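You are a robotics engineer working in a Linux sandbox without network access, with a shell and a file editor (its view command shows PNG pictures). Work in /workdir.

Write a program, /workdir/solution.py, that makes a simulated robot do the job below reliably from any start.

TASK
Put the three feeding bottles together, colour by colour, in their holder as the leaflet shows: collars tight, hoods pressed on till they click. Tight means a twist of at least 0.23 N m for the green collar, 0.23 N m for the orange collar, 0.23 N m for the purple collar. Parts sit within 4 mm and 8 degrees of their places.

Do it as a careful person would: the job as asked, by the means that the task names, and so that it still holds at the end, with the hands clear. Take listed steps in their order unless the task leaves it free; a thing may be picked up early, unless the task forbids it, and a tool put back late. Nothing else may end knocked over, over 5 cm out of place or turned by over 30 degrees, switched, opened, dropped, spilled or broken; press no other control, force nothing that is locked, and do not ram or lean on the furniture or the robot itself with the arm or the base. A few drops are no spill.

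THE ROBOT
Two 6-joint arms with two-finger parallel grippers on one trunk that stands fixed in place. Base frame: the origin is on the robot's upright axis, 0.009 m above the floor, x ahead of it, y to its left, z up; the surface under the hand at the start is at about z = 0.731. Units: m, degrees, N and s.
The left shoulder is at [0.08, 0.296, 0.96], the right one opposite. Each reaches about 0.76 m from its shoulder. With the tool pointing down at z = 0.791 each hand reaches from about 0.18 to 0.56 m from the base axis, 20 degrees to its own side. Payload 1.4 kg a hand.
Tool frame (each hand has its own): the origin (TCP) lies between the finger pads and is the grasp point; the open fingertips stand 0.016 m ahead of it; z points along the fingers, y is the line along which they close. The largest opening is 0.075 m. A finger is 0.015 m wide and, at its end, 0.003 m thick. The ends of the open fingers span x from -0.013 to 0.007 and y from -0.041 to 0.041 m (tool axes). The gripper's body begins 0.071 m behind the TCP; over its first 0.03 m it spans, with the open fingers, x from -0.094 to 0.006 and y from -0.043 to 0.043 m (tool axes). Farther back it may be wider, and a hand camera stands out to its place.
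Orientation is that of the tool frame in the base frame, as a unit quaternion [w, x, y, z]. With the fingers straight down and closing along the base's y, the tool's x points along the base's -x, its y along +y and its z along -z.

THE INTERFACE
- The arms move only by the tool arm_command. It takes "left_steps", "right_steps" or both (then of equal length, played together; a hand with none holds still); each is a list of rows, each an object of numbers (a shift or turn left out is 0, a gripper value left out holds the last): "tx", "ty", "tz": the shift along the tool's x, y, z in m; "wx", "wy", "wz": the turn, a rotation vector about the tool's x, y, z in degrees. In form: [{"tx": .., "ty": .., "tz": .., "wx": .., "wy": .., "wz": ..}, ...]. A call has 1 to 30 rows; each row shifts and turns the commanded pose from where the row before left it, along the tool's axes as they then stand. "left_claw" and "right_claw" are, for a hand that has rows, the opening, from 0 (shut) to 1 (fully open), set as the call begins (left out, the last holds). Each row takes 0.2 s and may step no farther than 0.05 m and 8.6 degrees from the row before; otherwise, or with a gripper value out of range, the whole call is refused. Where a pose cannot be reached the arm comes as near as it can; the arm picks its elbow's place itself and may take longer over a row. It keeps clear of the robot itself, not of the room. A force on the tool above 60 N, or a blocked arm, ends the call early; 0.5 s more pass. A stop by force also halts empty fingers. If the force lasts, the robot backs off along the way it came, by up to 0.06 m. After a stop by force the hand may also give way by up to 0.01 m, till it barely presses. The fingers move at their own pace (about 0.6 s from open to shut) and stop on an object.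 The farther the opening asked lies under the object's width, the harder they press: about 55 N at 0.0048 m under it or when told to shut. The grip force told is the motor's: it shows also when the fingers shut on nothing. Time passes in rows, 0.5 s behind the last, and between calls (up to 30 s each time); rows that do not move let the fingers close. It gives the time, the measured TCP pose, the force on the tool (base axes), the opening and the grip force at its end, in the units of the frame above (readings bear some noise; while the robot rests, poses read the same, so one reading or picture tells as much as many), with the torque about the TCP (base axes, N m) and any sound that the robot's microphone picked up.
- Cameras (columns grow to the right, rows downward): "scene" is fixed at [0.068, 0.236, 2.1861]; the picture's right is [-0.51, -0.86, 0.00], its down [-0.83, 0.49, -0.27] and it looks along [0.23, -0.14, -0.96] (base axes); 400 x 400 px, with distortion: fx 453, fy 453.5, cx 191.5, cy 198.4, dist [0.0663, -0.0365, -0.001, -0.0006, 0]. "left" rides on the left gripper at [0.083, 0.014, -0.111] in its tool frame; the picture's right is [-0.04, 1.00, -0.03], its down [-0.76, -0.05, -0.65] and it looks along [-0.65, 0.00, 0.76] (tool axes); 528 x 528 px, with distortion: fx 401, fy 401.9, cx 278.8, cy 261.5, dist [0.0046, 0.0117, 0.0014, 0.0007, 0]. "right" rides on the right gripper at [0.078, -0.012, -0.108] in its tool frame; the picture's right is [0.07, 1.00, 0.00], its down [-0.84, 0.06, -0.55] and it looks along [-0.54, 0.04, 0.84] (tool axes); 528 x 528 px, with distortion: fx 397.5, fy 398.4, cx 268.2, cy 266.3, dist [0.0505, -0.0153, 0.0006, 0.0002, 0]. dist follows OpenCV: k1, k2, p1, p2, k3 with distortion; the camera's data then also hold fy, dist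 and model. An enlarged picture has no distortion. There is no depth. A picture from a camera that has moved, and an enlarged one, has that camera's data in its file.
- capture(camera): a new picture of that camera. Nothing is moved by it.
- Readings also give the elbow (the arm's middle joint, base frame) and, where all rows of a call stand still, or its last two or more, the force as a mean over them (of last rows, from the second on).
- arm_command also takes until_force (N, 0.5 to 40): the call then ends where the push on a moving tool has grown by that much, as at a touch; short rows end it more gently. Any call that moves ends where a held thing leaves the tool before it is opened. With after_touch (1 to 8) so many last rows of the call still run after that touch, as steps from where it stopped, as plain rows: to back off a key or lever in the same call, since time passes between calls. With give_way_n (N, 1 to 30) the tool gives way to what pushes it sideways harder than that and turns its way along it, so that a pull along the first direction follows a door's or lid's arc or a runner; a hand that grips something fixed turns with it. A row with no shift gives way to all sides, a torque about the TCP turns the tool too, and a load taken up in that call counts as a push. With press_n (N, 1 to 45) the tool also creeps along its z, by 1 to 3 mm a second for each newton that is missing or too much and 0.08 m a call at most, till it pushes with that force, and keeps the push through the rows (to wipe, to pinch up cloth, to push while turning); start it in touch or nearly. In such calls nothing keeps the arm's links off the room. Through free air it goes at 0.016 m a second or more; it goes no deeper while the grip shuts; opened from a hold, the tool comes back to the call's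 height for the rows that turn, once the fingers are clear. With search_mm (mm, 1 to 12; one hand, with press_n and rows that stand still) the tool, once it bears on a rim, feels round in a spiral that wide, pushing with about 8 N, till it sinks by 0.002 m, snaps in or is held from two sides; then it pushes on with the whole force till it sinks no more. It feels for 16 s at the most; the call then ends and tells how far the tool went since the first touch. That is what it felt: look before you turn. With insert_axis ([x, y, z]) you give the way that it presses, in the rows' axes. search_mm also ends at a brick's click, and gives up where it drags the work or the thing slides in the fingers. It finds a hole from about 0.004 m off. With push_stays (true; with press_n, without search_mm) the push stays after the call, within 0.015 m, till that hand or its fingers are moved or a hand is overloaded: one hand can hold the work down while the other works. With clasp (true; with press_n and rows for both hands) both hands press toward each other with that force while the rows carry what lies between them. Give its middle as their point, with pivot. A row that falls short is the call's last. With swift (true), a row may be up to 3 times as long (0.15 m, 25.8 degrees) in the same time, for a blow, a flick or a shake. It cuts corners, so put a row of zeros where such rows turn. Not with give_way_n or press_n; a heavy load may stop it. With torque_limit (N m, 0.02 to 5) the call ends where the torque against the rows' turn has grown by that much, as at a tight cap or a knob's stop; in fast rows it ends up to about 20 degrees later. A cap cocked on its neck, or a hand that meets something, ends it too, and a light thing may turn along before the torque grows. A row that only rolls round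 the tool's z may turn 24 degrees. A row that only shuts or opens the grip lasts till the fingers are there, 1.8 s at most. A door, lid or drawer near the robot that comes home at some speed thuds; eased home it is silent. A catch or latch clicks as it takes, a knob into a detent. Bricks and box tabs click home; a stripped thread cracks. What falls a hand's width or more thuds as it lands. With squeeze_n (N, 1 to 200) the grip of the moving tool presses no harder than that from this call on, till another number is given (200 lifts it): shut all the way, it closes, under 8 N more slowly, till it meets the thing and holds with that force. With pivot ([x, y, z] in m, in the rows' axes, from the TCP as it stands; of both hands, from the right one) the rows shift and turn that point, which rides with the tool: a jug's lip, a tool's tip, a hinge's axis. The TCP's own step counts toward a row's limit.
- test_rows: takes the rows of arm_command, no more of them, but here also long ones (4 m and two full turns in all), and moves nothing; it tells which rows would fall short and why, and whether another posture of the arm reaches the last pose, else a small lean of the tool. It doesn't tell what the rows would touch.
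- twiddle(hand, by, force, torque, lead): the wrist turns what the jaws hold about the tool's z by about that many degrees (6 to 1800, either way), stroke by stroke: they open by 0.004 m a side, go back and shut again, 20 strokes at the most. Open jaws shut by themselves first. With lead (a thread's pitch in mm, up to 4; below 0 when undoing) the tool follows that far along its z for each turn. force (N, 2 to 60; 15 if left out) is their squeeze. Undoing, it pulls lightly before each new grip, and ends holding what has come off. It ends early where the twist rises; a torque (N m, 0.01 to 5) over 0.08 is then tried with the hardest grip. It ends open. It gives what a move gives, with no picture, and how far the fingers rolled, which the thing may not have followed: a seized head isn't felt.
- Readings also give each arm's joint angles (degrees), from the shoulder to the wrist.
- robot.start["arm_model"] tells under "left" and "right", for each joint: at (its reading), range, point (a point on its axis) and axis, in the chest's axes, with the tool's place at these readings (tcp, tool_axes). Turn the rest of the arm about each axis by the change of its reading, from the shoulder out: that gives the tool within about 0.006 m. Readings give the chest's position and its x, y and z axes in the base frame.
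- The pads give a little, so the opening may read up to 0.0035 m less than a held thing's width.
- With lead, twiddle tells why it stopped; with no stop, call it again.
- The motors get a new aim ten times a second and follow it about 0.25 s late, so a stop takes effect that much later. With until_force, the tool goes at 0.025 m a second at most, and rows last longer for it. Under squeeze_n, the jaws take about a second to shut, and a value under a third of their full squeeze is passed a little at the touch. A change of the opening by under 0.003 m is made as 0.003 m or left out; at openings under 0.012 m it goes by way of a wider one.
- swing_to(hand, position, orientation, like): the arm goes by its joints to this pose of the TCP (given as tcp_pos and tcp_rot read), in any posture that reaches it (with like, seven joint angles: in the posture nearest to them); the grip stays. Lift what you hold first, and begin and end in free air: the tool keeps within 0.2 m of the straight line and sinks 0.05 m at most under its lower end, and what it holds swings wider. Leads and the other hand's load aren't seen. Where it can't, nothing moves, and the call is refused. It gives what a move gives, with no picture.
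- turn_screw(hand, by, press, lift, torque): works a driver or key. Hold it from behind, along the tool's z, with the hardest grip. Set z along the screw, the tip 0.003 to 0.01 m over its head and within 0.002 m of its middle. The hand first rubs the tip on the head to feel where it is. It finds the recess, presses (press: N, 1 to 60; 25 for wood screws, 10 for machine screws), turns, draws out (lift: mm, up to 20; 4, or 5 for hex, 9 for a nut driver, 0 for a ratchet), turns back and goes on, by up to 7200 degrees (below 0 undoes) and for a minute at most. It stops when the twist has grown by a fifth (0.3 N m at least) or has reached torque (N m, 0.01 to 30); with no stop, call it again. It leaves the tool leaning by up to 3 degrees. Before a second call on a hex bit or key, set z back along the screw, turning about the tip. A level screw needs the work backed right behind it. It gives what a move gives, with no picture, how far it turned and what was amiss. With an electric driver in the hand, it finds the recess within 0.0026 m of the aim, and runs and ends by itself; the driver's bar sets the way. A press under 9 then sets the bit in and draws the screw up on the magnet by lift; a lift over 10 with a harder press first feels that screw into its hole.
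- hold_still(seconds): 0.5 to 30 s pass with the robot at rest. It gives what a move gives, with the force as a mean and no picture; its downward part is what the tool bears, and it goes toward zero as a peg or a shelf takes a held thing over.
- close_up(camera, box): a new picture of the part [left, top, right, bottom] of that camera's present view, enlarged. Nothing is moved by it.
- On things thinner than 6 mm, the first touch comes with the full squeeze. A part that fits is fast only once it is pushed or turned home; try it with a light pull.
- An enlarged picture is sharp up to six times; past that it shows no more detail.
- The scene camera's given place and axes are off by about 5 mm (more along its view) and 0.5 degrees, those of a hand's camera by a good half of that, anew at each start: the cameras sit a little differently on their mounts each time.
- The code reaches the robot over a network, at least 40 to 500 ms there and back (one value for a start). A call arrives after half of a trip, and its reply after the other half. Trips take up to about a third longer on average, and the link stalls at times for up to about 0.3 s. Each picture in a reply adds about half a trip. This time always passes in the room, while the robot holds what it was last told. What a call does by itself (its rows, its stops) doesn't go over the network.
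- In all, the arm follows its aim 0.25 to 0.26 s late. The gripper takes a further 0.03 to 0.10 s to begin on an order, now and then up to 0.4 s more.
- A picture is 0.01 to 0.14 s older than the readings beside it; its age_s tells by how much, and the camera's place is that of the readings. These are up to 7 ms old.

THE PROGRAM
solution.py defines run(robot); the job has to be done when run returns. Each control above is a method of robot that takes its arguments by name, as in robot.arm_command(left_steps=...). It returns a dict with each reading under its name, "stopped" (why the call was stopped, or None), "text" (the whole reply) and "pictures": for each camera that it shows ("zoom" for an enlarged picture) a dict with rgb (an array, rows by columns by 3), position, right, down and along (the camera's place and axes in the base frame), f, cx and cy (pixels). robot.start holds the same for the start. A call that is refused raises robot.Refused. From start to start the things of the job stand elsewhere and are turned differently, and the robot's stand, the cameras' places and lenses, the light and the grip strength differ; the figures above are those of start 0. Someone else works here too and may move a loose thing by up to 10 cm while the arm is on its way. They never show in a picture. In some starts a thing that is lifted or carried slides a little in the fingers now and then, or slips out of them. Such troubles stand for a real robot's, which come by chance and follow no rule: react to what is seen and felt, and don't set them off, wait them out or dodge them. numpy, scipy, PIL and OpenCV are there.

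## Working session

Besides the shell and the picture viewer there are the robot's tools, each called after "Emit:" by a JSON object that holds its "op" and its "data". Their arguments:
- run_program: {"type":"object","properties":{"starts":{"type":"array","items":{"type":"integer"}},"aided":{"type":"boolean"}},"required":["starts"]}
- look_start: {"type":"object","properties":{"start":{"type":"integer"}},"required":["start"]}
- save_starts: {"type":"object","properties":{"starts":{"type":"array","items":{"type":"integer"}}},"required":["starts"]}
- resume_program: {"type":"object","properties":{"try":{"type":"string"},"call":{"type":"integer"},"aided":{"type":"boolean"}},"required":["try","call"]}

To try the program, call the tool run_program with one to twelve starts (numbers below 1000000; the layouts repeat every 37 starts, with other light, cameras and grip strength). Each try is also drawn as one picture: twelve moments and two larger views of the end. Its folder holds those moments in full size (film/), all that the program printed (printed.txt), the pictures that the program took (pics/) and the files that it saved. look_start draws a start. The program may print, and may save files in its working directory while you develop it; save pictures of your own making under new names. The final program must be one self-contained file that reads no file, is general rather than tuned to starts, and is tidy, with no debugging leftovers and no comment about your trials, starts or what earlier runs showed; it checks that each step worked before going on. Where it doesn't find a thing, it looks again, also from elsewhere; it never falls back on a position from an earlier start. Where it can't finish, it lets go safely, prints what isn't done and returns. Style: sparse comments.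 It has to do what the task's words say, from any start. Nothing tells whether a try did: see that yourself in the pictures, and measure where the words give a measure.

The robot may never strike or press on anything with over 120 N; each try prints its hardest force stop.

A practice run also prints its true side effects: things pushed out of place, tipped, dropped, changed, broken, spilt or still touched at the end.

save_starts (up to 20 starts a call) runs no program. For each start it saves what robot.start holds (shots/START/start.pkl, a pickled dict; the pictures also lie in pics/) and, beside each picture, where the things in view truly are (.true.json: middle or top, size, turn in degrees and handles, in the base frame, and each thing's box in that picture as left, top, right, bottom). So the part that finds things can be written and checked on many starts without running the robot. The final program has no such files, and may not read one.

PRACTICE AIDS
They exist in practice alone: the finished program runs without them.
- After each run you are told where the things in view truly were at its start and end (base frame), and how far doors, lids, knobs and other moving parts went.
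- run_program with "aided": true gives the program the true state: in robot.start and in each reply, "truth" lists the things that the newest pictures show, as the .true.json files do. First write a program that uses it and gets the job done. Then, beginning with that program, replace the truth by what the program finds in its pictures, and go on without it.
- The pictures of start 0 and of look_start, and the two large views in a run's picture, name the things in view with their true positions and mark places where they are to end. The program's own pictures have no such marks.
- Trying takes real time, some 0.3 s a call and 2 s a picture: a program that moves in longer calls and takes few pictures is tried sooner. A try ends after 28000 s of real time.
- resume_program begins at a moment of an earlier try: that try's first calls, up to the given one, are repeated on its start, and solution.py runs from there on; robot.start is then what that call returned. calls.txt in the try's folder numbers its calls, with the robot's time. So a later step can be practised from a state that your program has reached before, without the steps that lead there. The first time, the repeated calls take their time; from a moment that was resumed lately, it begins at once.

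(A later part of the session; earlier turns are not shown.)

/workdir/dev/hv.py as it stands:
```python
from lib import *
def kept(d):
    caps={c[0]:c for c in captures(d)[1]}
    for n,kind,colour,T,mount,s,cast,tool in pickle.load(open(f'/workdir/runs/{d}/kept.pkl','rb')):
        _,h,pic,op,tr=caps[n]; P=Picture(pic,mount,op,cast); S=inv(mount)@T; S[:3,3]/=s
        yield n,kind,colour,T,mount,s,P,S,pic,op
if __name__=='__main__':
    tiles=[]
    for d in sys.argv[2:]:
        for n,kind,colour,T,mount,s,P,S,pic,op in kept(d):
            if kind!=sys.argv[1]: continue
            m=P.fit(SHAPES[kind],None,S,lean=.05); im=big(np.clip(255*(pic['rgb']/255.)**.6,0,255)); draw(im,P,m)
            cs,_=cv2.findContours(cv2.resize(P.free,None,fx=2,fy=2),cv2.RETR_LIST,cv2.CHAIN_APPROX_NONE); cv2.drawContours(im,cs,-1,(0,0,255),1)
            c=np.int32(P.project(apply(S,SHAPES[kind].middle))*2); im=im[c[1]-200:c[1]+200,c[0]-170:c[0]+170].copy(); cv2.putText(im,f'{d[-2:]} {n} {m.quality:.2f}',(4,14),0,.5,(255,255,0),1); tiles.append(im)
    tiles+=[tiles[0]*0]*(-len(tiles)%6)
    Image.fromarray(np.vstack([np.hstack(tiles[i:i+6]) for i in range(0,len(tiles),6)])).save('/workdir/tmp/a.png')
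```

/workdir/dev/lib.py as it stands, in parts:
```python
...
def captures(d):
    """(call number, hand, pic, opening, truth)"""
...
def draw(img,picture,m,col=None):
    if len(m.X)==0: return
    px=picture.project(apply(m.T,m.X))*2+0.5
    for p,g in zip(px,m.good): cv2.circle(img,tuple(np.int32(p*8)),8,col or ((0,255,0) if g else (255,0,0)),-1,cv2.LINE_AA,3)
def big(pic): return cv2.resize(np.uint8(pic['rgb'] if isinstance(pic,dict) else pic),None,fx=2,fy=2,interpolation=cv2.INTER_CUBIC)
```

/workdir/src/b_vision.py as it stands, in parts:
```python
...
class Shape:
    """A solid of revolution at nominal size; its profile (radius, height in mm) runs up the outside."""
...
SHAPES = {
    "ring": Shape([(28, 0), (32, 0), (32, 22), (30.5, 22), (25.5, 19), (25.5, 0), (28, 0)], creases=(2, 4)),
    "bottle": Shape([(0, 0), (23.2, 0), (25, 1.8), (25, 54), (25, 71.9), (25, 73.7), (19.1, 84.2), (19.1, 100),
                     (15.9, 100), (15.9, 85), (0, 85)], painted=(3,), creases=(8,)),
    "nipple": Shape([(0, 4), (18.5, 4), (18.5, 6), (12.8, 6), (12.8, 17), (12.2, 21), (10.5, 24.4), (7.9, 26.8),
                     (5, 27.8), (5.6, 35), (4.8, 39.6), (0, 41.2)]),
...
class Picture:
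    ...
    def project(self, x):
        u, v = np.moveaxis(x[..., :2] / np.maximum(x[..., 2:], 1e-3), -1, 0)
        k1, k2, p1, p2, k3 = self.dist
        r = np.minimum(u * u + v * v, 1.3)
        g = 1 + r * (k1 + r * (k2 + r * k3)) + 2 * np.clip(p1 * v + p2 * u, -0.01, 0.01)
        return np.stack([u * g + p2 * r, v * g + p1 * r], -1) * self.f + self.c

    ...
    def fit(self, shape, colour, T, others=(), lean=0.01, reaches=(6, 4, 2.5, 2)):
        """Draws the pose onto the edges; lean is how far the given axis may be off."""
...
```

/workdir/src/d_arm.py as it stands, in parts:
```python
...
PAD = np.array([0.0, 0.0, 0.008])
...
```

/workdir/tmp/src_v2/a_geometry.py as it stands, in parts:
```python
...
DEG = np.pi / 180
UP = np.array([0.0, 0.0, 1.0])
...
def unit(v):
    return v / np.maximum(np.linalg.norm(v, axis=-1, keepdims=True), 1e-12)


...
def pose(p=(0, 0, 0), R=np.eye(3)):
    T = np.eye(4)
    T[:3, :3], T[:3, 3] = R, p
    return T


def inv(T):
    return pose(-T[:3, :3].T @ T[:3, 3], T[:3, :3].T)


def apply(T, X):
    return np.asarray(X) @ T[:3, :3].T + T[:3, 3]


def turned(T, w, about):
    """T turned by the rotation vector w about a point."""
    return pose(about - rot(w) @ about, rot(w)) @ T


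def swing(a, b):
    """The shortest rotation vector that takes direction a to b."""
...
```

View /workdir/tmp/a.png

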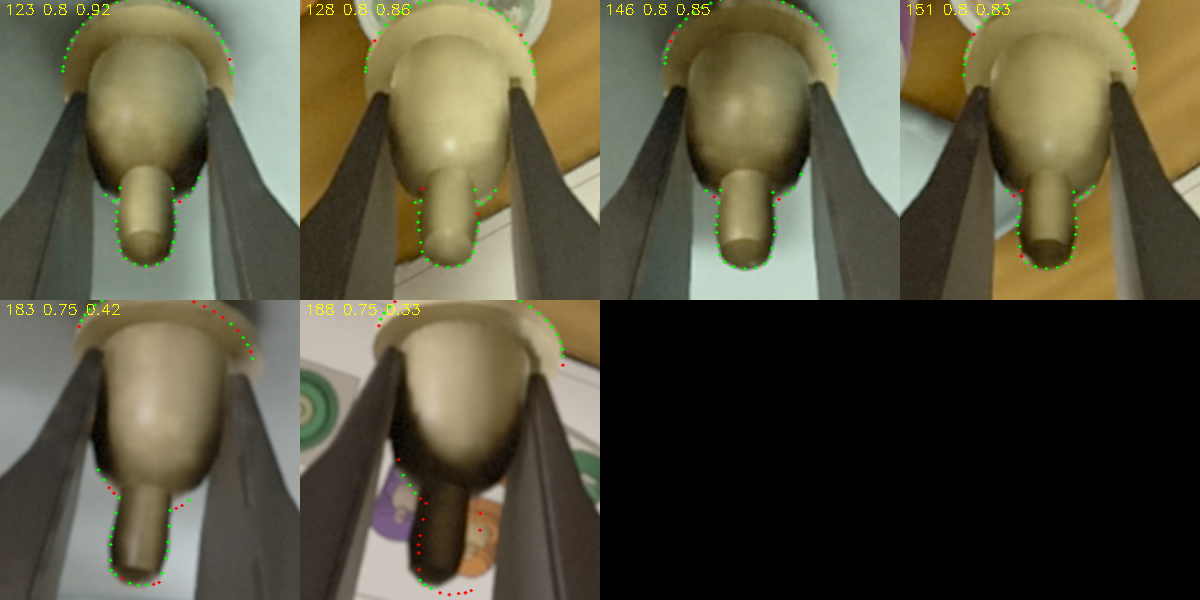

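```bash
cd /workdir/dev; cat > nq.py <<'EOF'
from hv import *
tiles=[]
for d in sys.argv[1:]:
    for n,kind,colour,T,mount,s,P,S,pic,op in kept(d):
        if kind!='nipple' or n<150: continue
        print(d,n,'op',op,op/(0.0256*s),T[:3,2]); res=[]
        for k in (.86,.83,.8,.77,.74):
            Q=copy.copy(P); y=mount[1,:3]; Wm=np.eye(3)+(k-1)*np.outer(y,y); Wi=np.linalg.inv(Wm)
            f0=P.project; r0=P.rays
            Q.project=lambda x,Wm=Wm: f0(x@Wm); Q.rays=lambda px,Wi=Wi: unit(r0(px)@Wi)
            for dx in (-3,0,3):
              for dz in (-3,0,3):
                for a in (-8,0,8):
                    S2=inv(mount)@pose([dx/1000,0,dz/1000])@turned(T,np.array([0,a*DEG,0]),PAD); S2[:3,3]=Wi@S2[:3,3]/s
                    m=Q.fit(SHAPES[kind],None,S2,lean=.05); M=m.T.copy(); M[:3,3]=Wm@M[:3,3]*s; M=mount@M
                    res.append((m.quality,k,m,Q,(M[:3,3]-T[:3,3])*1000,swing(T[:3,2],M[:3,2])/DEG))
        res.sort(key=lambda r:-r[0])
        for r in res[:4]: print('  ',round(r[0],2),r[1],r[4],r[5])
        q,k,m,Q=res[0][:4]; im=big(np.clip(255*(pic['rgb']/255.)**.6,0,255)); draw(im,Q,m)
        c=np.int32(P.project(apply(S,SHAPES[kind].middle))*2); im=im[c[1]-200:c[1]+200,c[0]-200:c[0]+200].copy(); cv2.putText(im,f'{n} {k} {q:.2f}',(4,14),0,.5,(255,255,0),1); tiles.append(im)
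Image.fromarray(np.hstack(tiles)).save('/workdir/tmp/a.png')
EOF
python3 nq.py 024_start36; cd ..; ./T 024_start36 173 200 xx
```

```text
024_start36 151 op 0.021 0.771688231415716 [-0.258  0.    -0.966]
   0.8 0.83 [-1.477 -0.277  3.125] [-0.848  0.166  0.227]
   0.8 0.83 [-1.475 -0.276  3.121] [-0.848  0.17   0.227]
   0.78 0.8 [ 1.515 -0.089  1.088] [-1.172  6.702  0.313]
   0.78 0.8 [ 1.514 -0.091  1.091] [-1.168  6.697  0.312]
024_start36 183 op 0.021 0.7716845980401814 [-0.495  0.    -0.869]
   0.75 0.8 [-1.821  0.258  3.657] [ 0.364 -0.498 -0.208]
   0.7 0.74 [ 3.714 -0.227 -2.068] [ 0.84   6.314 -0.476]
   0.69 0.8 [-1.453  0.338  2.89 ] [ 0.09  -0.577 -0.051]
   0.67 0.74 [ 1.7   -0.561 -0.835] [ 1.394  2.132 -0.794]
024_start36 188 op 0.0206 0.7569902957614797 [-0.495  0.    -0.869]
   0.72 0.74 [-0.114 -0.05   1.452] [ 0.709  7.196 -0.404]
   0.65 0.74 [ 1.175  0.256 -0.283] [-0.804  0.622  0.458]
   0.59 0.8 [-4.074  0.37   4.199] [ 0.013  0.804 -0.007]
   0.59 0.77 [-0.285  0.691  1.179] [-0.707  6.602  0.403]
[173 419.7] TROUBLE the nipple wasnt gripped right
[173 419.7] CHECKPOINT trouble
[173 419.7] plan nipple 2.25
[173 419.7] hover right nipple [0.281 0.238 0.746] 0.0 [68.5 62.1 59. 26.8 0.6 1.4]
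[177 425.3] view cn:0.89/0.3 [-0.18 0.04 0.02 0.03 -0.06 0.02]
[179 433.6] settle [1.1 0.5 6.3] [-0.08 -0.48 0.45 -0.07 0.02 0.09]
[180 436.6] settle [-1.85 -1.94 -1.14] [0.08 -0.46 1.6 -0.87 0.03 0.04]
[181 439.6] settle [-0.45 -1.57 -2.21] [-0. 0.04 0.77 -0.28 0.03 0.08]
[182 442.5] shut 0.0272 gap 0.005 F [-0.1 -1.6 0.] M [0. 0.02 -0.02] open 21.0 16.1
[183 442.5] T nipple [0.426, 0.101] z0.852 yaw-162.0 tilt0 nipple [0.422, 0.019] z0.852 yaw91.0 tilt0 nipple [0.276, 0.242] z0.746 yaw-11.0 tilt0 
[184 446.5] hover right nipple [0.42 -0.066 0.852] 0.0 [33.7 19.7 107.7 21.5 0.4 1.7]
[188 455.4] view gr:0.81!0.1 or:0.85/0.2 pr:0.62!0.0 pb:0.82/0.2 gb:0.66!0.2 ob:0.81/0.5 [0.03 0.05 -0.01 -0.06 0.03 -0.02]
[188 455.4] T nipple [0.426, 0.101] z0.852 yaw-162.0 tilt0 nipple [0.422, 0.019] z0.852 yaw91.0 tilt0 nipple [0.42, -0.063] z0.878 yaw-46.0 tilt0 
[188 455.4] held nipple None 0.375 0.6154 [-0.26 0.53 1.08] [-0.915 0.197 0.521]
[188 455.4] held nipple cream 0.0966 0.6404 [3.51 -0.38 -3.26] [-0.011 0.036 0.006]
[189 459.3] settle [0.13 0.12 1.11] [0.09 0.01 0.17 0.12 -0.2 -0.]
[190 462.7] settle [0.4 -1.92 -1.02] [-0.32 0.18 0.29 0.11 0.26 0.26]
[191 465.7] settle [-0.15 -0.06 -2.06] [-0.07 0.37 0.34 -0.11 0.04 0.06]
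[193 472.7] push 0 err [-0.771 0.789 0.] [-0. 0. 0.2] gap 0.018 F [0.2 -0.6 1.5] M [0.01 0.02 0.02] open 20.6 11.2
[197 481.8] view gr:0.67!0.1 or:0.96/0.2 gb:0.81!0.2 ob:0.83/0.5 pb:0.75/0.4 [0.01 0.04 -0.01 -0.04 0.01 -0.02]
[197 481.8] misfit nipple 0.8795 1.0 [-0.254 0.687 0.56] [0.326 0.358 -0.]
[197 481.8] CHECKPOINT nipple
[197 481.8] plan green collar 2.9219
[197 481.8] hover right green collar [0.384 -0.22 0.746] 0.6719 [21. 22.2 136.3 -1.2 -21. -40.3]
```

View /workdir/tmp/a.png

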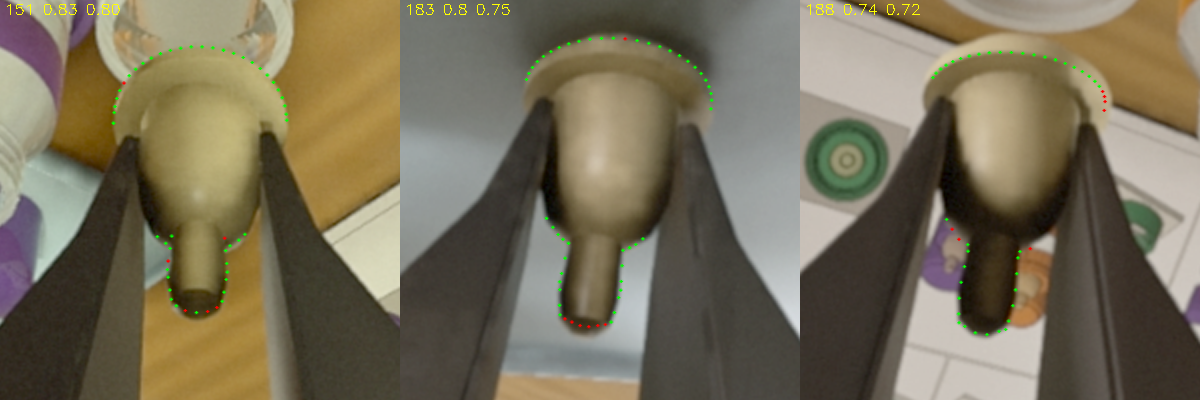

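```bash
cd /workdir/dev; cat > nq.py <<'EOF'
from hv import *
K=[x for d in sys.argv[1:] for x in kept(d) if x[1]=='nipple']
out=[]
for zs in (1,1.04,1.08,1.12):
  for rs in (1,1.04,1.08,1.12):
    sh=Shape(SHAPES['nipple'].p*1000*[rs,zs])
    for ky in (.82,.8,.78):
        k=ky/rs; res=[]
        for n,kind,colour,T,mount,s,P,S,pic,op in K:
            Q=copy.copy(P); y=mount[1,:3]; Wm=np.eye(3)+(k-1)*np.outer(y,y); Wi=np.linalg.inv(Wm)
            f0=P.project; r0=P.rays
            Q.project=lambda x,Wm=Wm,f0=f0: f0(x@Wm); Q.rays=lambda px,Wi=Wi,r0=r0: unit(r0(px)@Wi)
            T=T@pose(-UP*.02*(zs-1))
            S2=inv(mount)@T; S2[:3,3]=Wi@S2[:3,3]/s
            m=Q.fit(sh,None,S2,lean=.05); M=m.T.copy(); M[:3,3]=Wm@M[:3,3]*s; M=mount@M
            res.append((m.quality,(M[:3,3]-T[:3,3])[[0,2]]*1000,m,Q,pic,P,S))
        out.append((np.mean([r[0] for r in res]),zs,rs,ky,res))
out.sort(key=lambda o:-o[0])
for o in out[:8]: print(round(o[0],2),o[1:4],*[f'{r[0]:.2f} {r[1].round(1)}' for r in o[4]])
tiles=[]
for q,_,m,Q,pic,P,S in out[0][4]:
    im=big(np.clip(255*(pic['rgb']/255.)**.6,0,255)); draw(im,Q,m)
    c=np.int32(P.project(apply(S,SHAPES['nipple'].middle))*2); tiles.append(im[c[1]-200:c[1]+200,c[0]-150:c[0]+150].copy())
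Image.fromarray(np.hstack(tiles[2:])).save('/workdir/tmp/a.png')
EOF
python3 nq.py 024_start36
```

```text
0.75 (1.04, 1, 0.82) 0.92 [-2.2  3.2] 0.82 [-2.1  2.8] 0.92 [-1.6  2.9] 0.80 [-1.9  2.8] 0.75 [-4.   6.3] 0.26 [-2.4  3.3]
0.73 (1, 1, 0.8) 0.88 [-0.3  0.7] 0.86 [-0.3 -0.4] 0.92 [ 0.4 -0.2] 0.74 [ 0.2 -0.2] 0.69 [-1.5  2.9] 0.29 [-0.8  1.3]
0.71 (1, 1, 0.78) 0.85 [-0.1  0.2] 0.82 [-0.1 -0.6] 0.72 [ 0.5 -0.3] 0.74 [ 0.4 -0.5] 0.69 [-0.1  1.1] 0.43 [-0.2  0.9]
0.7 (1.04, 1, 0.8) 0.96 [-2.   2.6] 0.77 [-2.  2.] 0.65 [-1.6  2.7] 0.73 [-1.6  3. ] 0.72 [-2.2  3.6] 0.36 [-2.2  3.5]
0.68 (1, 1.04, 0.8) 0.89 [-1.6  2.1] 0.66 [-1.6  1.6] 0.71 [-0.8  1. ] 0.78 [-1.   1.5] 0.65 [-1.7  2.9] 0.37 [-0.6  0.3]
0.66 (1, 1.04, 0.82) 0.78 [-1.8  2.8] 0.80 [-1.8  1.9] 0.88 [-0.7  1.4] 0.85 [-1.2  1.6] 0.40 [-1.6  1.5] 0.23 [-1.4  1. ]
0.64 (1, 1, 0.82) 0.88 [-0.6  1.2] 0.75 [-0.6  0.1] 0.88 [0.4 0.1] 0.79 [-0.3  0.2] 0.30 [-1.2  1.5] 0.22 [-1.3  1.6]
0.63 (1.04, 1.04, 0.8) 0.58 [0.2 1.2] 0.69 [-3.3  3.9] 0.64 [-2.6  4. ] 0.71 [-2.8  4. ] 0.68 [-2.6  4.2] 0.47 [-2.7  3.9]
```

View /workdir/tmp/a.png

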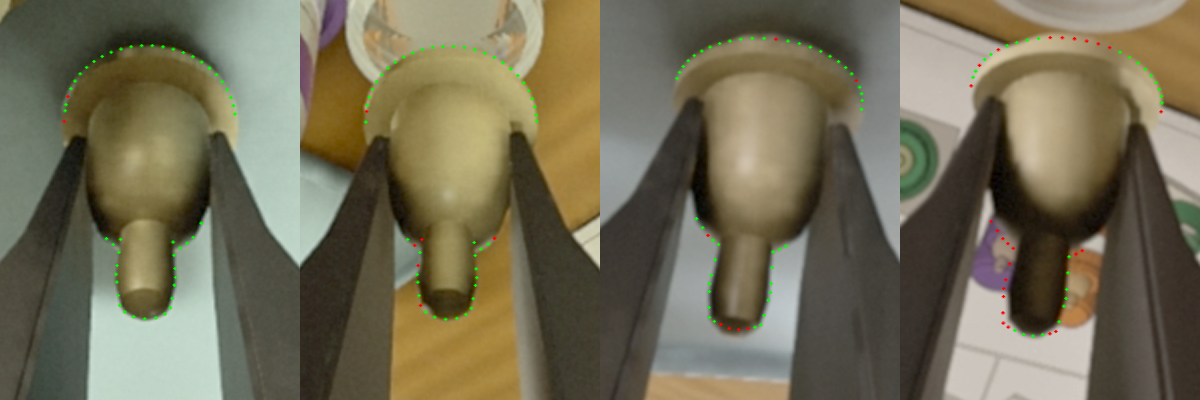

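```bash
cd /workdir/dev; cat > nq.py <<'EOF'
from hv import *
K=[x for d in sys.argv[1:] for x in kept(d) if x[1]=='nipple']
out=[]
for lo in (0,1,2,3,4):
  for tip in (0,.7,1.4):
   for fr in (18,18.5,19):
    p=SHAPES['nipple'].p*1000; p[:2,1]=lo; p[-2:,1]+=tip; p[1:3,0]=fr
    sh=Shape(p)
    for k in (.8,):
        res=[]
        for n,kind,colour,T,mount,s,P,S,pic,op in K:
            Q=copy.copy(P); y=mount[1,:3]; Wm=np.eye(3)+(k-1)*np.outer(y,y); Wi=np.linalg.inv(Wm)
            f0=P.project; r0=P.rays
            Q.project=lambda x,Wm=Wm,f0=f0: f0(x@Wm); Q.rays=lambda px,Wi=Wi,r0=r0: unit(r0(px)@Wi)
            S2=inv(mount)@T; S2[:3,3]=Wi@S2[:3,3]/s
            m=Q.fit(sh,None,S2,lean=.05); M=m.T.copy(); M[:3,3]=Wm@M[:3,3]*s; M=mount@M
            res.append((m.quality,(M[:3,3]-T[:3,3])[[0,2]]*1000,m,Q,pic,P,S))
        out.append((np.mean([r[0] for r in res]),lo,tip,fr,res))
out.sort(key=lambda o:-o[0])
for o in out[:10]: print(round(o[0],2),o[1:4],*[f'{r[0]:.2f} {r[1].round(1)}' for r in o[4]])
tiles=[]
for q,_,m,Q,pic,P,S in out[0][4]:
    im=big(np.clip(255*(pic['rgb']/255.)**.6,0,255)); draw(im,Q,m)
    c=np.int32(P.project(apply(S,SHAPES['nipple'].middle))*2); tiles.append(im[c[1]-200:c[1]+200,c[0]-150:c[0]+150].copy())
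caps={c[0]:c for c in captures('024_start36')[1]}
im=big(np.clip(255*(caps[197][2]['rgb']/255.)**.6,0,255))[0:400,380:680]
Image.fromarray(np.hstack(tiles[3:]+[im])).save('/workdir/tmp/a.png')
EOF
python3 nq.py 024_start36
```

```text
0.8 (4, 0.7, 19) 0.92 [-2.1  2.5] 0.76 [-2.1  2.6] 0.96 [-1.4  2.4] 0.88 [-1.6  2.9] 0.81 [-3.1  4.7] 0.46 [-3.  5.]
0.74 (4, 0, 19) 0.88 [-1.4  1.7] 0.82 [-1.4  0.8] 0.92 [-0.4  0.7] 0.89 [-1.   0.9] 0.65 [-2.8  4.3] 0.25 [-1.7  2.5]
0.73 (4, 0, 18.5) 0.88 [-0.3  0.7] 0.86 [-0.3 -0.4] 0.92 [ 0.4 -0.2] 0.74 [ 0.2 -0.2] 0.69 [-1.5  2.9] 0.29 [-0.8  1.3]
0.73 (4, 0.7, 18.5) 0.86 [-1.   2.2] 0.78 [-0.9  1.4] 0.81 [-0.4  1.4] 0.74 [-0.5  2. ] 0.78 [-1.8  3.6] 0.38 [-1.6  3.5]
0.71 (4, 1.4, 19) 0.74 [-2.8  4.2] 0.72 [-2.7  4.1] 0.70 [-2.5  3.7] 0.72 [-1.8  3.5] 0.81 [-3.2  4.9] 0.56 [-3.4  5.8]
0.71 (3, 0, 18.5) 0.92 [-1.6  1.9] 0.82 [-1.5  1. ] 0.81 [-0.9  1.3] 0.84 [-1.2  1.3] 0.51 [-2.5  3.2] 0.33 [-1.7  1.4]
0.7 (4, 0, 18) 0.92 [ 0.8 -0.5] 0.84 [ 0.9 -1.5] 0.88 [ 1.4 -0.9] 0.79 [ 1.4 -1.2] 0.49 [0.4 0.1] 0.29 [ 1.1 -1.1]
0.69 (4, 0.7, 18) 0.82 [-0.   1.1] 0.71 [0.  0.7] 0.84 [0.4 0.5] 0.77 [0.6 1.1] 0.64 [0.  1.5] 0.36 [-0.2  1.8]
0.69 (3, 0.7, 18.5) 0.92 [-2.3  2.8] 0.72 [-2.3  2.6] 0.71 [-2.   2.8] 0.74 [-2.   3.6] 0.68 [-2.7  3.9] 0.36 [-2.5  3.3]
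0.68 (3, 0.7, 19) 0.44 [-0.4  1.1] 0.82 [-3.2  3.5] 0.82 [-2.8  3.7] 0.73 [-3.1  4.4] 0.75 [-4.4  6. ] 0.52 [-4.3  5.8]
```

View /workdir/tmp/a.png

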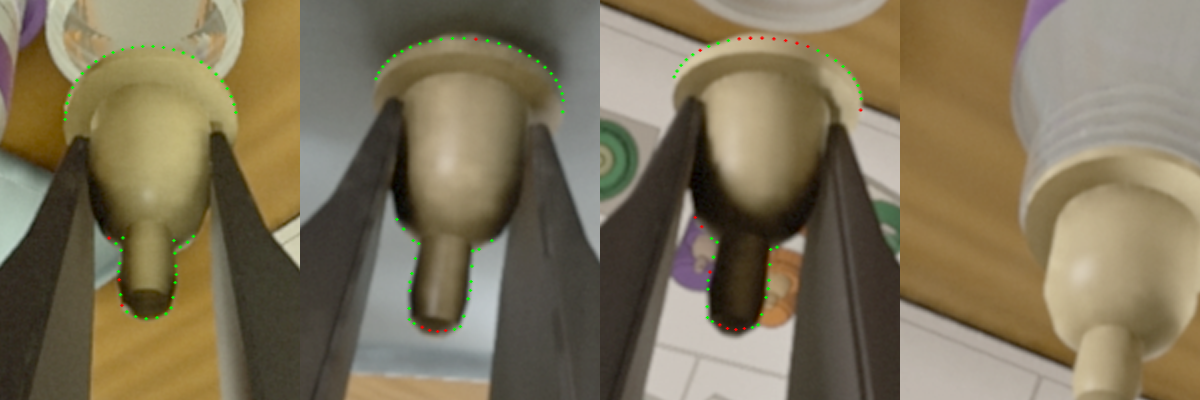

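```bash
cd /workdir/dev; python3 - <<'EOF'
s=open('nq.py').read()
s=s.replace("for lo in (0,1,2,3,4):","for lo in (13,14,15,15.5,16):").replace("p[:2,1]=lo; p[-2:,1]+=tip; p[1:3,0]=fr","p[-2:,1]+=tip; p[1:3,0]=fr; p=np.vstack([(0,0),(lo,0),(lo,4),p[1:]])")
open('nq.py','w').write(s)
EOF
python3 nq.py 024_start36
```

```text
0.81 (14, 0.7, 19) 0.92 [-2.1  2.5] 0.76 [-2.1  2.6] 0.96 [-1.4  2.4] 0.88 [-1.6  2.9] 0.79 [-3.   4.6] 0.54 [-2.8  4.8]
0.76 (13, 0, 18.5) 0.88 [-0.3  0.7] 0.86 [-0.3 -0.4] 0.92 [ 0.4 -0.2] 0.74 [ 0.2 -0.2] 0.71 [-1.3  3.1] 0.45 [-0.2  0.9]
0.76 (13, 0.7, 18.5) 0.86 [-1.   2.2] 0.78 [-0.9  1.4] 0.81 [-0.4  1.4] 0.74 [-0.5  2. ] 0.75 [-1.5  3.4] 0.57 [-1.2  3.2]
0.75 (13, 0.7, 19) 0.92 [-2.1  2.5] 0.76 [-2.1  2.6] 0.96 [-1.4  2.4] 0.88 [-1.6  2.9] 0.58 [-1.6  3.6] 0.40 [-1.2  2.8]
0.75 (14, 0, 19) 0.88 [-1.4  1.7] 0.82 [-1.4  0.8] 0.92 [-0.4  0.7] 0.89 [-1.   0.9] 0.61 [-2.7  4.2] 0.36 [-1.7  2.4]
0.73 (15, 0.7, 19) 0.92 [-2.1  2.5] 0.76 [-2.1  2.6] 0.86 [-1.   2.3] 0.89 [-1.5  3. ] 0.52 [-3.   4.6] 0.40 [-2.8  4.9]
0.71 (14, 1.4, 19) 0.74 [-2.8  4.2] 0.72 [-2.7  4.1] 0.70 [-2.5  3.7] 0.72 [-1.8  3.5] 0.79 [-3.1  4.8] 0.61 [-3.3  5.8]
0.71 (13, 0, 18) 0.92 [ 0.8 -0.5] 0.84 [ 0.9 -1.5] 0.88 [ 1.4 -0.9] 0.79 [ 1.4 -1.2] 0.42 [ 0.6 -0.4] 0.40 [ 1.  -1.2]
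0.7 (14, 0, 18.5) 0.88 [-0.3  0.7] 0.86 [-0.3 -0.4] 0.92 [ 0.4 -0.2] 0.74 [ 0.2 -0.2] 0.49 [-0.8  0.6] 0.29 [-0.7  1. ]
0.68 (15.5, 0.7, 19) 0.73 [-2.1  3.1] 0.60 [-2.1  2.6] 0.93 [-1.4  2.4] 0.90 [-1.6  3. ] 0.54 [-3.   4.6] 0.40 [-2.7  4.5]
```

View /workdir/tmp/a.png

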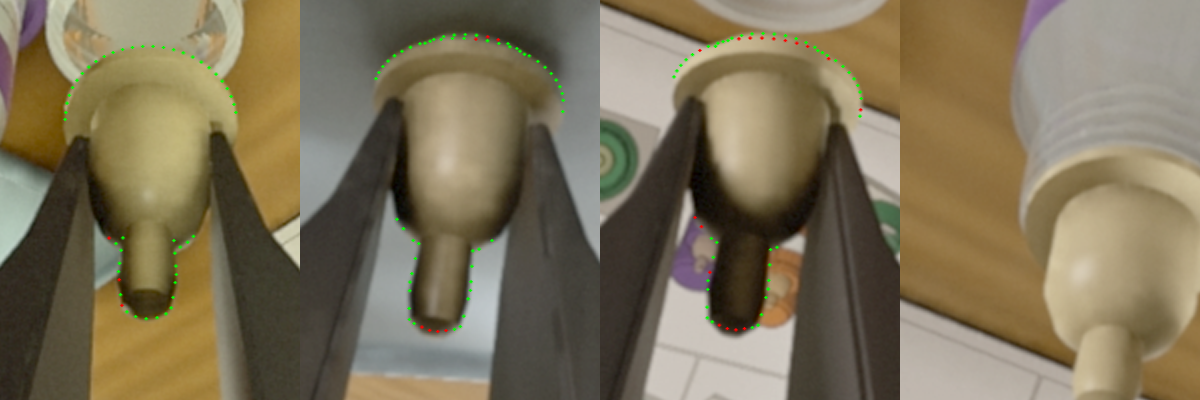

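```bash
cd /workdir; sed -n 1,140p tmp/x.py | cut -c1-200; ./L 023_start12 | head -70 | cut -c1-200
```

```text
def st(arm, tag, T=None):
    t = arm.tool
    log(tag, 'tool', t[:3, 3] * 1000, *(('err', (t[:3, 3] - T[:3, 3]) * 1000, rotvec(t[:3, :3] @ T[:3, :3].T) / DEG) if T is not None else ()), 'aim-read', (arm.aim - arm.read) / DEG, 'F', arm.force, 

def tr(*names):
    for x in _R.truth or []:
        if any(n in x['name'] for n in names): log('   truth', {k: v for k, v in x.items() if k not in ('box', 'size')})

def held_fit(cell, arm, view, lean=0.1):
    t = arm.load.thing
    m = view.picture.find(t.shape, t.colour, view.seen(view.tool @ arm.load.T), 30, lean=lean)
    m = view.picture.fit(t.shape, t.colour, m.T, lean=lean)
    H = inv(view.tool) @ view.placed(m.T)
    log('held', t, m.quality, m.shown, 'shift', (apply(H, UP * GRIP_HEIGHT[t.kind]) - apply(arm.load.T, UP * GRIP_HEIGHT[t.kind])) * 1000, 'turn', swing(arm.load.T[:3, 2], H[:3, 2]) / DEG)
    img = cv2.resize(np.uint8(view.picture.img.clip(0, 255)), None, fx=2, fy=2)
    for mm in [m, *view.matches.values()]:
        if len(mm.X):
            for p, g in zip(view.picture.project(apply(mm.T, mm.X)) * 2 + .5, mm.good): cv2.circle(img, tuple(np.int32(p * 8)), 10, (0, 255, 0) if g else (255, 0, 0), -1, cv2.LINE_AA, 3)
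    cv2.imwrite(f'held_{_R.n}.png', img[..., ::-1])
    if m.quality > 0.5: arm.load.T = H

def xpick(cell, arm, t, tilt=0):
    w = cell.world; held = cell.grip(t.kind, tilt)
    c, T = cell.stance(arm, held, t.p, OPEN, [t]); log('cost', c, arm.cal.joints(T) / DEG)
    rel = inv(t.T) @ T
    cell.go(arm, pose(UP * 0.05) @ T, OPEN); st(arm, 'hover', pose(UP * 0.05) @ T)
    arm.settle(pose(UP * 0.04) @ T)
    cell.look(arm); T = t.T @ rel
    for h in (0.02, 0): arm.glide(pose(UP * h) @ T); st(arm, 'down', pose(UP * h) @ T)
    arm.jaws(0, SQUEEZE[t.kind]); st(arm, 'shut', T)
    w.things.remove(t); arm.load = Load(t, inv(arm.tool) @ t.T)
    arm.glide(pose(UP * 0.06) @ T, 0.008); st(arm, 'up', pose(UP * 0.06) @ T)
    held_fit(cell, arm, cell.look(arm)); tr(str(t))

def xhover(cell, arm, p, ignore, h):
    t = arm.load.thing
    c, T = cell.stance(arm, arm.load.T, p, OPEN, ignore); log('cost', c, arm.cal.joints(T) / DEG)
    goal = T @ arm.load.T
    cell.go(arm, pose(UP * (h + 0.03)) @ T)
    arm.settle(pose(UP * h) @ T)
    held_fit(cell, arm, cell.look(arm)); tr(str(t))
    return goal[:3, :3]

KP = np.array([80, 80, 80, 10, 10, 10.])
def lean_q(arm, T, F, point, M=(0, 0, 0)):
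    q = arm.cal.joints(T) - arm.play; F = np.array(F, float)
    return q - arm.droop + jacobian(arm.base, q + arm.cal.offsets(q)).T @ np.r_[F, np.cross(point - T[:3, 3], F) + M] / KP
def ramp(arm, q, n): return [arm.aim + (q - arm.aim) * (i + 1) / n for i in range(n)]

def best_tilt(cell, arm, t, p, ignore):
    cs = [(cell.stance(arm, cell.grip(t.kind, a), t.p, OPEN, [t])[0] + cell.stance(arm, cell.grip(t.kind, a), p, OPEN, ignore + [t])[0] + (a / 20) ** 2, a) for a in range(0, 56, 5)]
    log('tilt', min(cs)); return min(cs)[1]
def xplace(cell, arm, p, ignore, h, f=4):
    t = arm.load.thing
    R = xhover(cell, arm, p(), ignore, h + 0.012)
    T = pose(p(), R) @ inv(arm.load.T)
    arm.settle(pose(UP * h) @ T, tries=2)
    for hh in (h / 2, 0): arm.glide(pose(UP * hh) @ T, 0.002); st(arm, f'down {hh}', T)
    arm.follow(arm.shaken(ramp(arm, lean_q(arm, T, -UP * f, p()), 4))); st(arm, 'push', T)
    held_fit(cell, arm, cell.look(arm)); tr(str(t).split()[-1])
    return T
def xrelease(cell, arm, T, p, level=None):
    t = arm.load.thing
    arm.glide(T); arm.jaws(OPEN); arm.load = None
    n = Thing(t.kind, t.colour, pose(p), level); cell.world.things.append(n)
    arm.glide(pose(UP * 0.05) @ T, 0.008); cell.look(arm)
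    return n
def tr(*names):
    for x in _R.truth or []:
        if any(n in x['name'] for n in names) and (x['foot_top_z'][0] > TRAYZ + 0.003 or 'holder' in x['name']): log('   truth', {k: v for k, v in x.items() if k not in ('box', 'size')})
TRAYZ = 0.746
def brief(*names):
    out = []
    for x in _R.truth or []:
        if any(n in x['name'] for n in names): out.append(f"{x['name'].split()[-1]} {x['centre'][:2]} z{x['foot_top_z'][0]} yaw{x['yaw']} tilt{x['tilt']} " + str({k: v for k, v in x.items() if k not i
    log('   T', *out)
def twist(arm, T, c, a0, a1, f, step=6, side=(0, 0, 0)):
    n = int(abs(a1 - a0) / step) + 1
    path = [lean_q(arm, turned(T, UP * a * DEG, c), side - UP * f, c) for a in np.linspace(a0, a1, n + 1)[1:]]
    arm.follow(path + path[-1:])
def experiment(robot):
    cell = restore('/workdir/runs/018_start12/ck_378_gcol.pkl'); w = cell.world; arm = cell.right; s = w.scale
    T = arm.tool.copy()
    arm.jaws(OPEN); arm.glide(pose([0, 0, .07]) @ T)
    q = arm.aim
    for a in [*np.arange(.3, 2.5, .25), *np.arange(1.5, -2.5, -.3)]:
        arm.follow([q + a * DEG * np.array([1, 1, 1, 1, 1, 1])]); log('ramp', a, (arm.read - q) / DEG, (arm.aim - arm.read) / DEG)
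    rng = np.random.default_rng(0)
    for k in range(7):
        G = pose([0, 0, .07] + rng.uniform(-1, 1, 3) * [.005, .005, .015]) @ T
        goal = arm.aim_for(G) + arm.droop
        stick = np.array([0.45, 0.45 + 0.09 * abs(gravity_torque(arm.base, goal)[1]), 1.0, 0.9, 0.95, 1.05]) * DEG * 0.7
        for i in range(4):
            e = goal - arm.read; lag = (arm.aim + arm.droop - arm.read) * np.sign(e)
            q = np.where(np.abs(e) > 0.04 * DEG, goal - arm.droop + np.sign(e) * np.maximum(lag, stick), arm.aim)
            arm.follow(ramp(arm, q, 2 if i else 5)); log('creep', i, (arm.tool[:3, 3] - G[:3, 3]) * 1000, (arm.read - goal) / DEG, (arm.aim - arm.read) / DEG)
[381 846.3] ramp 0.3 [0.22 0.42 0.86 -0.37 -0.12 -0.15] [0.08 -0.12 -0.56 0.67 0.42 0.45]
[382 847.3] ramp 0.55 [0.28 0.41 0.89 -0.4 -0.16 -0.2] [0.27 0.14 -0.34 0.95 0.71 0.75]
[383 848.4] ramp 0.8 [0.5 0.47 0.8 0.07 0.07 0.11] [0.3 0.33 -0. 0.73 0.73 0.69]
[384 849.4] ramp 1.05 [0.79 0.53 0.68 0.55 0.23 0.27] [0.26 0.52 0.37 0.5 0.82 0.78]
[385 850.4] ramp 1.3 [0.84 0.61 0.61 0.62 0.75 0.59] [0.46 0.69 0.69 0.68 0.55 0.71]
[386 851.5] ramp 1.55 [1.08 0.53 0.83 0.44 1.19 1.01] [0.47 1.02 0.72 1.11 0.36 0.54]
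[387 852.6] ramp 1.8 [1.48 0.56 1.43 0.65 1.21 1.06] [0.32 1.24 0.37 1.15 0.59 0.74]
[388 853.6] ramp 2.05 [1.59 0.62 1.4 0.96 1.42 1.38] [0.46 1.43 0.65 1.09 0.63 0.67]
[389 854.6] ramp 2.3 [1.92 1.08 1.51 1.42 1.44 1.56] [0.38 1.22 0.79 0.88 0.86 0.74]
[390 855.7] ramp 1.5 [1.59 1.04 1.67 1.45 1.47 1.51] [-0.09 0.46 -0.17 0.05 0.03 -0.01]
[391 856.7] ramp 1.2 [1.53 0.99 1.67 1.46 1.31 1.45] [-0.33 0.21 -0.47 -0.26 -0.11 -0.25]
[392 857.8] ramp 0.9 [1.27 1.08 1.46 1.55 1.27 1.56] [-0.37 -0.18 -0.56 -0.65 -0.37 -0.66]
[393 858.8] ramp 0.6 [0.93 0.94 1.71 0.99 1.16 1.49] [-0.33 -0.34 -1.11 -0.39 -0.56 -0.89]
[394 859.8] ramp 0.3 [0.59 0.89 1.78 0.92 1.01 1.18] [-0.29 -0.59 -1.48 -0.62 -0.71 -0.88]
[395 861.1] ramp -0.0 [0.13 0.93 1.02 0.84 0.77 0.72] [-0.13 -0.93 -1.02 -0.84 -0.77 -0.72]
[396 862.1] ramp -0.3 [0.01 1.08 0.66 1.03 0.49 0.56] [-0.31 -1.38 -0.96 -1.33 -0.79 -0.86]
[397 863.2] ramp -0.6 [-0.23 0.99 0.69 0.49 0.08 0.32] [-0.37 -1.59 -1.29 -1.09 -0.68 -0.92]
[398 864.2] ramp -0.9 [-0.46 1.04 -0.52 0.6 -0.32 -0.1] [-0.44 -1.94 -0.38 -1.5 -0.58 -0.8]
[399 865.2] ramp -1.2 [-0.79 0.95 -0.55 -0.09 -0.59 -0.51] [-0.41 -2.15 -0.65 -1.11 -0.61 -0.69]
[400 866.2] ramp -1.5 [-1.11 0.9 -0.87 -0.23 -0.94 -0.79] [-0.39 -2.4 -0.63 -1.27 -0.56 -0.71]
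[401 867.3] ramp -1.8 [-1.29 0.5 -0.97 -0.53 -1.18 -0.97] [-0.51 -2.3 -0.83 -1.27 -0.62 -0.83]
[402 868.3] ramp -2.1 [-1.81 0.26 -1.42 -0.65 -1.33 -1.24] [-0.29 -2.36 -0.68 -1.45 -0.77 -0.86]
[403 869.4] ramp -2.4 [-2.04 -0.54 -1.7 -1.4 -1.56 -1.68] [-0.36 -1.86 -0.7 -1. -0.84 -0.72]
[404 871.2] creep 0 [0.8 1.7 9.9] [0.06 -0.59 -0.91 0.54 -0.14 -0.16] [0.29 1.23 1.68 -1.54 0.78 0.79]
[405 872.5] creep 1 [-0.57 -1.62 -2.67] [-0.14 -0.09 0.65 -0.32 0.31 0.14] [-0.13 1.31 1.03 -1.22 0.47 0.65]
[406 873.7] creep 2 [-1.41 -0.21 -2.04] [0.09 -0.19 0.77 -0.57 0.01 -0.21] [0.27 1.51 -1.39 0.98 -0.7 -0.63]
[407 874.9] creep 3 [1.39 -1.6 -0.75] [-0.23 0.17 -0.2 0.25 0.01 -0.05] [-0.05 1.34 -1.2 0.73 -0.69 0.68]
[408 876.8] creep 0 [0.56 1.28 -1.64] [0.13 0.08 0.34 -0.72 -0.29 -0.08] [0.23 -1.37 -1.54 1.45 -0.41 -0.76]
[409 878.0] creep 1 [0.63 -1.69 -0.38] [-0.2 0.09 -0.17 0.37 0.06 -0.14] [-0.08 -1.46 -1.37 1.08 0.58 0.76]
[410 879.4] creep 2 [-0.59 -0.86 -2.58] [0.09 0.19 0.09 0.14 -0.24 0.23] [0.26 -1.65 0.68 -1. -0.45 0.53]
[411 880.6] creep 3 [1.16 -1.32 -1.59] [-0.16 0.17 -0.01 0.05 -0.14 -0.22] [-0.12 -1.82 -0.61 -1.05 0.78 -0.63]
[412 882.5] creep 0 [-0.4 0.9 5.9] [-0.01 -0.64 0.02 -0.12 0.3 0.04] [-0.26 1.29 0.76 -0.93 0.48 0.58]
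[413 883.7] creep 1 [-0.08 -0.04 2.11] [0.02 -0.33 0.19 -0.18 -0.09 -0.06] [-0.3 1.62 0.59 0.58 -0.6 -0.79]
[414 885.1] creep 2 [-0.141 0.101 -0.357] [0.05 -0.03 0.15 -0.17 -0.07 0.03] [-0.32 1.65 -0.77 0.76 0.71 0.6]
[415 886.3] creep 3 [-0.42 -0.15 -2.31] [0.06 0.16 0.16 -0.1 -0.11 -0.02] [-0.38 1.45 -0.92 0.86 0.82 0.65]
[416 888.1] creep 0 [-1.34 -1.31 -0.62] [-0. 0.1 -0.25 0.71 0.06 -0.07] [-0.38 1.36 1.03 -1.56 0.76 0.72]
[417 889.4] creep 1 [1.12 0.06 -1.84] [-0. 0.05 0.41 -0.68 -0.26 0.02] [-0.38 -1.35 0.62 -0.88 -0.43 0.7]
[418 890.6] creep 2 [0.71 0.18 -1.56] [-0.05 0.03 0.38 -0.6 0.05 0.07] [-0.33 -1.38 -1. 1. 0.59 0.64]
[419 891.8] creep 3 [-2.17 0.07 -1.19] [0.21 0.05 0.02 0.28 -0.08 0.03] [0.14 -1.4 -1.02 0.73 -0.61 -0.88]
[420 893.7] creep 0 [-0.8 1.5 -5.7] [0.23 0.65 0.04 -0.28 -0.21 -0.12] [-0.51 -2.05 -1.07 1. 0.85 0.74]
[421 894.9] creep 1 [0.63 -0.91 3.65] [-0.18 -0.43 0.02 0.04 0.15 -0.07] [-0.33 -1.62 -1.09 0.97 0.7 0.82]
[422 896.2] creep 2 [-1.8 0.16 3.74] [0.24 -0.46 -0.03 0.29 -0.25 0.14] [0.11 1.1 -1.04 0.72 -0.44 0.67]
[423 897.4] creep 3 [-0.04 -0.86 1.5] [-0.12 -0.13 -0.14 0.29 0.17 -0.07] [-0.16 1.23 -0.93 -1.15 0.48 -0.77]
[424 899.2] creep 0 [-0.12 1.75 2.01] [0.02 -0.18 0.04 -0.4 0.32 -0.03] [0.33 1.4 0.74 -0.75 -1.01 -0.81]
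[425 900.5] creep 1 [0.592 0.572 -0.47] [0.05 0.09 0.01 -0.26 -0.29 -0.33] [0.3 1.31 -0.64 0.67 -0.72 -0.51]
[426 901.8] creep 2 [2.12 -0.19 0.93] [-0.17 0.01 -0.09 -0.25 -0.08 -0.12] [-0.1 -1.3 -0.53 0.91 0.72 0.75]
[427 903.0] creep 3 [-0.61 -0.04 -1.35] [0.04 -0.08 0.43 -0.36 -0.01 -0.14] [0.31 -1.21 0.34 1.27 0.73 0.89]
[428 904.8] creep 0 [-1.83 0.11 -3.35] [0.09 0.52 -0.4 0.6 0.33 0.25] [-0.36 -1.81 1.17 -1.45 0.4 0.64]
[429 906.1] creep 1 [0.25 -0.06 -2.31] [-0.01 0.17 0.21 -0.32 -0.02 0.02] [-0.35 -1.97 0.96 -1.13 -0.67 -0.86]
[430 907.3] creep 2 [0.314 -0.301 -0.339] [-0.1 -0.12 0.34 -0.38 0.12 -0.17] [-0.27 -1.85 -0.97 0.79 -0.81 -0.68]
[431 908.6] creep 3 [-1.99 1.27 -0.78] [0.32 -0.1 0.35 -0.33 -0.25 -0.18] [0.04 0.74 -1.32 1.12 -0.56 0.81]
[431 908.6] cpu 0.2392
```

```bash
cd /workdir; cat src/c_world.py | sed -n 1,50p; grep -n "LEVELS\|carrier\|\"table\"\|\"holder\"\|\"tray\"" src/*.py; sed -n 105,200p src/e_look.py
```

```text
# ---------------------------------------------------------------- the map and the arms' true geometry

TRAY, TABLE, HOLDER = 0.0, -0.004, 0.0043
PLAY = np.array([0.2, 0.1, 0.08, 0.12, 0.15, 0.12]) * DEG


class Unknown:
    """Numbers to be estimated, with the spread of their prior."""

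    def __init__(self, value, spread):
        self.x = np.array(value, float)
        self.prior, self.spread = self.x.copy(), np.array(spread, float)


class Thing:
    """A part or ring. With a level it stands upright and is a landmark; the parts on a bottle share its place."""

    def __init__(self, kind, colour):
        self.kind, self.colour, self.shape = kind, colour, SHAPES[kind]
        self.place, self.rise, self.R, self.level = None, 0.0, np.eye(3), None

    def __str__(self):
        return self.kind if self.kind == "nipple" else f"{self.colour} {self.kind}"

    @property
    def p(self):
        return self.place.x + UP * self.rise

    @property
    def T(self):
        return pose(self.p, self.R)

    @property
    def middle(self):
        return apply(self.T, self.shape.middle)


class Calibration:
    """How an arm truly stands at given readings: joint offsets, base shift and turn, sag and camera mount."""

    def __init__(self, base, mount):
        self.base, self.given_mount, self.tips, self.casts = base, mount, [], []
        self.error = Unknown(np.zeros(20), np.r_[np.array([1, 1, 1.5, 3, 3, 3]) * DEG, [0.01] * 3,
                                                 np.array([0.4, 1.2, 0.2]) * DEG, np.array([0.04, 0.25]) * DEG,
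                                                 [0.003] * 3, [0.4 * DEG] * 3])
        self.error.x[12:14] = self.error.prior[12:14] = np.array([0.05, 0.45]) * DEG

    def note_fingertips(self, shift, sure):
        if sure > 0.8 and np.abs(shift).max() < 0.012:
            self.tips.append(shift)
src/f_job.py:130:        bench, z = self.world.bench[:3, :3], self.world.height("table")
src/f_job.py:138:        self.world.put(thing, pose(p), "table")
src/f_job.py:180:            world.put(thing, pose(p), "holder")
src/f_job.py:182:            world.put(thing, pose(p), carrier=stack[1])
src/f_job.py:183:            world.put(stack[1], stack[1].T, "holder")
src/f_job.py:253:        world.put(collar, pose(bottle.p + UP * SCREWED_DOWN * world.scale), carrier=bottle)
src/f_job.py:254:        world.put(bottle, bottle.T, "holder")
        if not ok.any():
            raise Trouble(f"the {arm.name} camera can't be brought to look there")
        cost = (((wishes - [1, turn, tilt, roll]) / [0.15, 30, 15, 40]) ** 2).sum(1)
        return T[np.argmin(np.where(ok, cost, np.inf))]

    def visit(self, arm, *wish, **more):
        try:
            self.go(arm, self.viewpoint(arm, *wish, **more), OPEN)
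        except Trouble as trouble:
            log('visit', trouble)  #DEV
            return False
        return True

    def lost(self, things):
        return [t for t in things if t not in self.world.things]

    def sightings(self, view, things):
        found = []
        for thing in {str(t): t for t in things}.values():
            level = HOLDER if thing.kind == "ring" else TRAY
            found += [(thing, view, match, level) for match in self.world.sweep(view, thing, level)]
        return found

    def adopt(self, sightings, things):
        """Enters the likeliest sighting of each lost thing into the map."""
        world = self.world
        spots = [view.standing(t.shape, apply(match.T, t.shape.middle), level)[:3, 3] for t, view, match, level in sightings]
        support = [match.quality + 0.04 * min(3, sum(str(t) == str(like) and flat(p, spot) < 0.02 and m.quality > 0.58
                                                     for (t, _, m, _), p in zip(sightings, spots)))
                   for (like, _, match, _), spot in zip(sightings, spots)]
        used = []
        for i in np.argsort(support)[::-1]:
            like, view, match, level = sightings[i]
            thing = next((t for t in self.lost(things) if str(t) == str(like)), None)
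            apart = all(flat(t.p, spots[i]) > 0.8 * (t.shape.radius + like.shape.radius) for t in world.things)
            if thing and apart and support[i] > 0.73 and not view.explains(like, match):
                world.put(thing, pose(spots[i]), level, 1.0)
                view.matches[thing] = match
                used.append(i)
                log('adopt', thing, thing.p, match.quality, support[i])  #DEV
        sightings[:] = [s for i, s in enumerate(sightings) if i not in used]
        world.adjust(3, 5)
        return bool(used)

    def scan(self, arm, things):
        """Looks over the arm's side of the table till each of the things has been seen from two places."""
        world, views, sightings = self.world, [], []
        for bearing, far, turn in ((0, 0.3, 0), (-40, 0.38, 0), (-5, 0.45, 0), (-10, 0.2, 0), (-45, 0.55, 0),
                                   (30, 0.27, 0), (-40, 0.22, 0), (15, 0.5, 0), (5, 0.22, 60), (-20, 0.6, 0),
                                   (0, 0.42, 45), (-30, 0.45, -45), (25, 0.42, -45), (-25, 0.3, 45), (40, 0.45, 0)):
            point = np.r_[(arm.base + rot(UP * bearing * arm.side * DEG) @ [far, 0, 0])[:2], world.height(TRAY)]
            unsure = [t for t in things if sum(t in v.matches for v in views) < 2]
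            if not self.lost(things):
                if not unsure:
                    return
                point, turn = unsure[0].middle, 30 * (len(views) % 3 - 1)
            if not self.visit(arm, point, 0.45 if self.lost(things) else 0.35, turn, 0):
                continue
            views.append(self.look(arm, 16 if any(v.matches for v in world.views if v.cal is arm.cal) else 40))
            for thing in world.things:
                if sum((thing in v.missed) - (thing in v.matches) for v in world.views) >= 0:
                    log('doubt', thing)  #DEV
                    world.forget(thing)
            sightings += self.sightings(views[-1], self.lost(things))
            if self.adopt(sightings, things):
                for view in views:
                    world.register(view, 16)
        if self.lost(things):
            raise Trouble("not found: " + ", ".join(map(str, self.lost(things))))

    def calibrate(self, arm, things):
        """Looks at known things in very different postures, which brings out the arm's errors."""
        wishes = ((0.3, 45, 20, 0), (0.28, -45, 25, 0), (0.26, 0, 5, -60), (0.28, 0, 10, 60), (0.25, 0, 40, 0))
        for wish, group in zip(wishes, [things] * 3 + [self.parts["ring"]] * 2):
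            if self.visit(arm, np.mean([t.middle for t in group], 0), *wish):
                self.look(arm, 16)
        for view in [v for v in self.world.views if v.cal is arm.cal]:
            self.world.register(view)

    def survey(self):
        world, parts = self.world, self.parts
        for arm in self.arms:
            arm.anchor()
        for arm, things in ((self.left, parts["bottle"] + parts["nipple"]), (self.right, parts["collar"] + parts["hood"])):
            self.park(self.other(arm))
            self.scan(arm, parts["ring"] + things)
            centre = parts["ring"][1].p
            world.bench = pose(centre, rot(UP * 0.7 * np.arctan2(centre[1], centre[0])))
            self.calibrate(arm, things)
        left, right = (np.median([t.p for t in parts[kind]], 0) for kind in ("nipple", "collar"))
        world.bench = pose(parts["ring"][1].p, rot(UP * np.arctan2(right[0] - left[0], left[1] - right[1])))
        self.aisle = (left + right) / 2
        world.surveyed = len(world.views)
```

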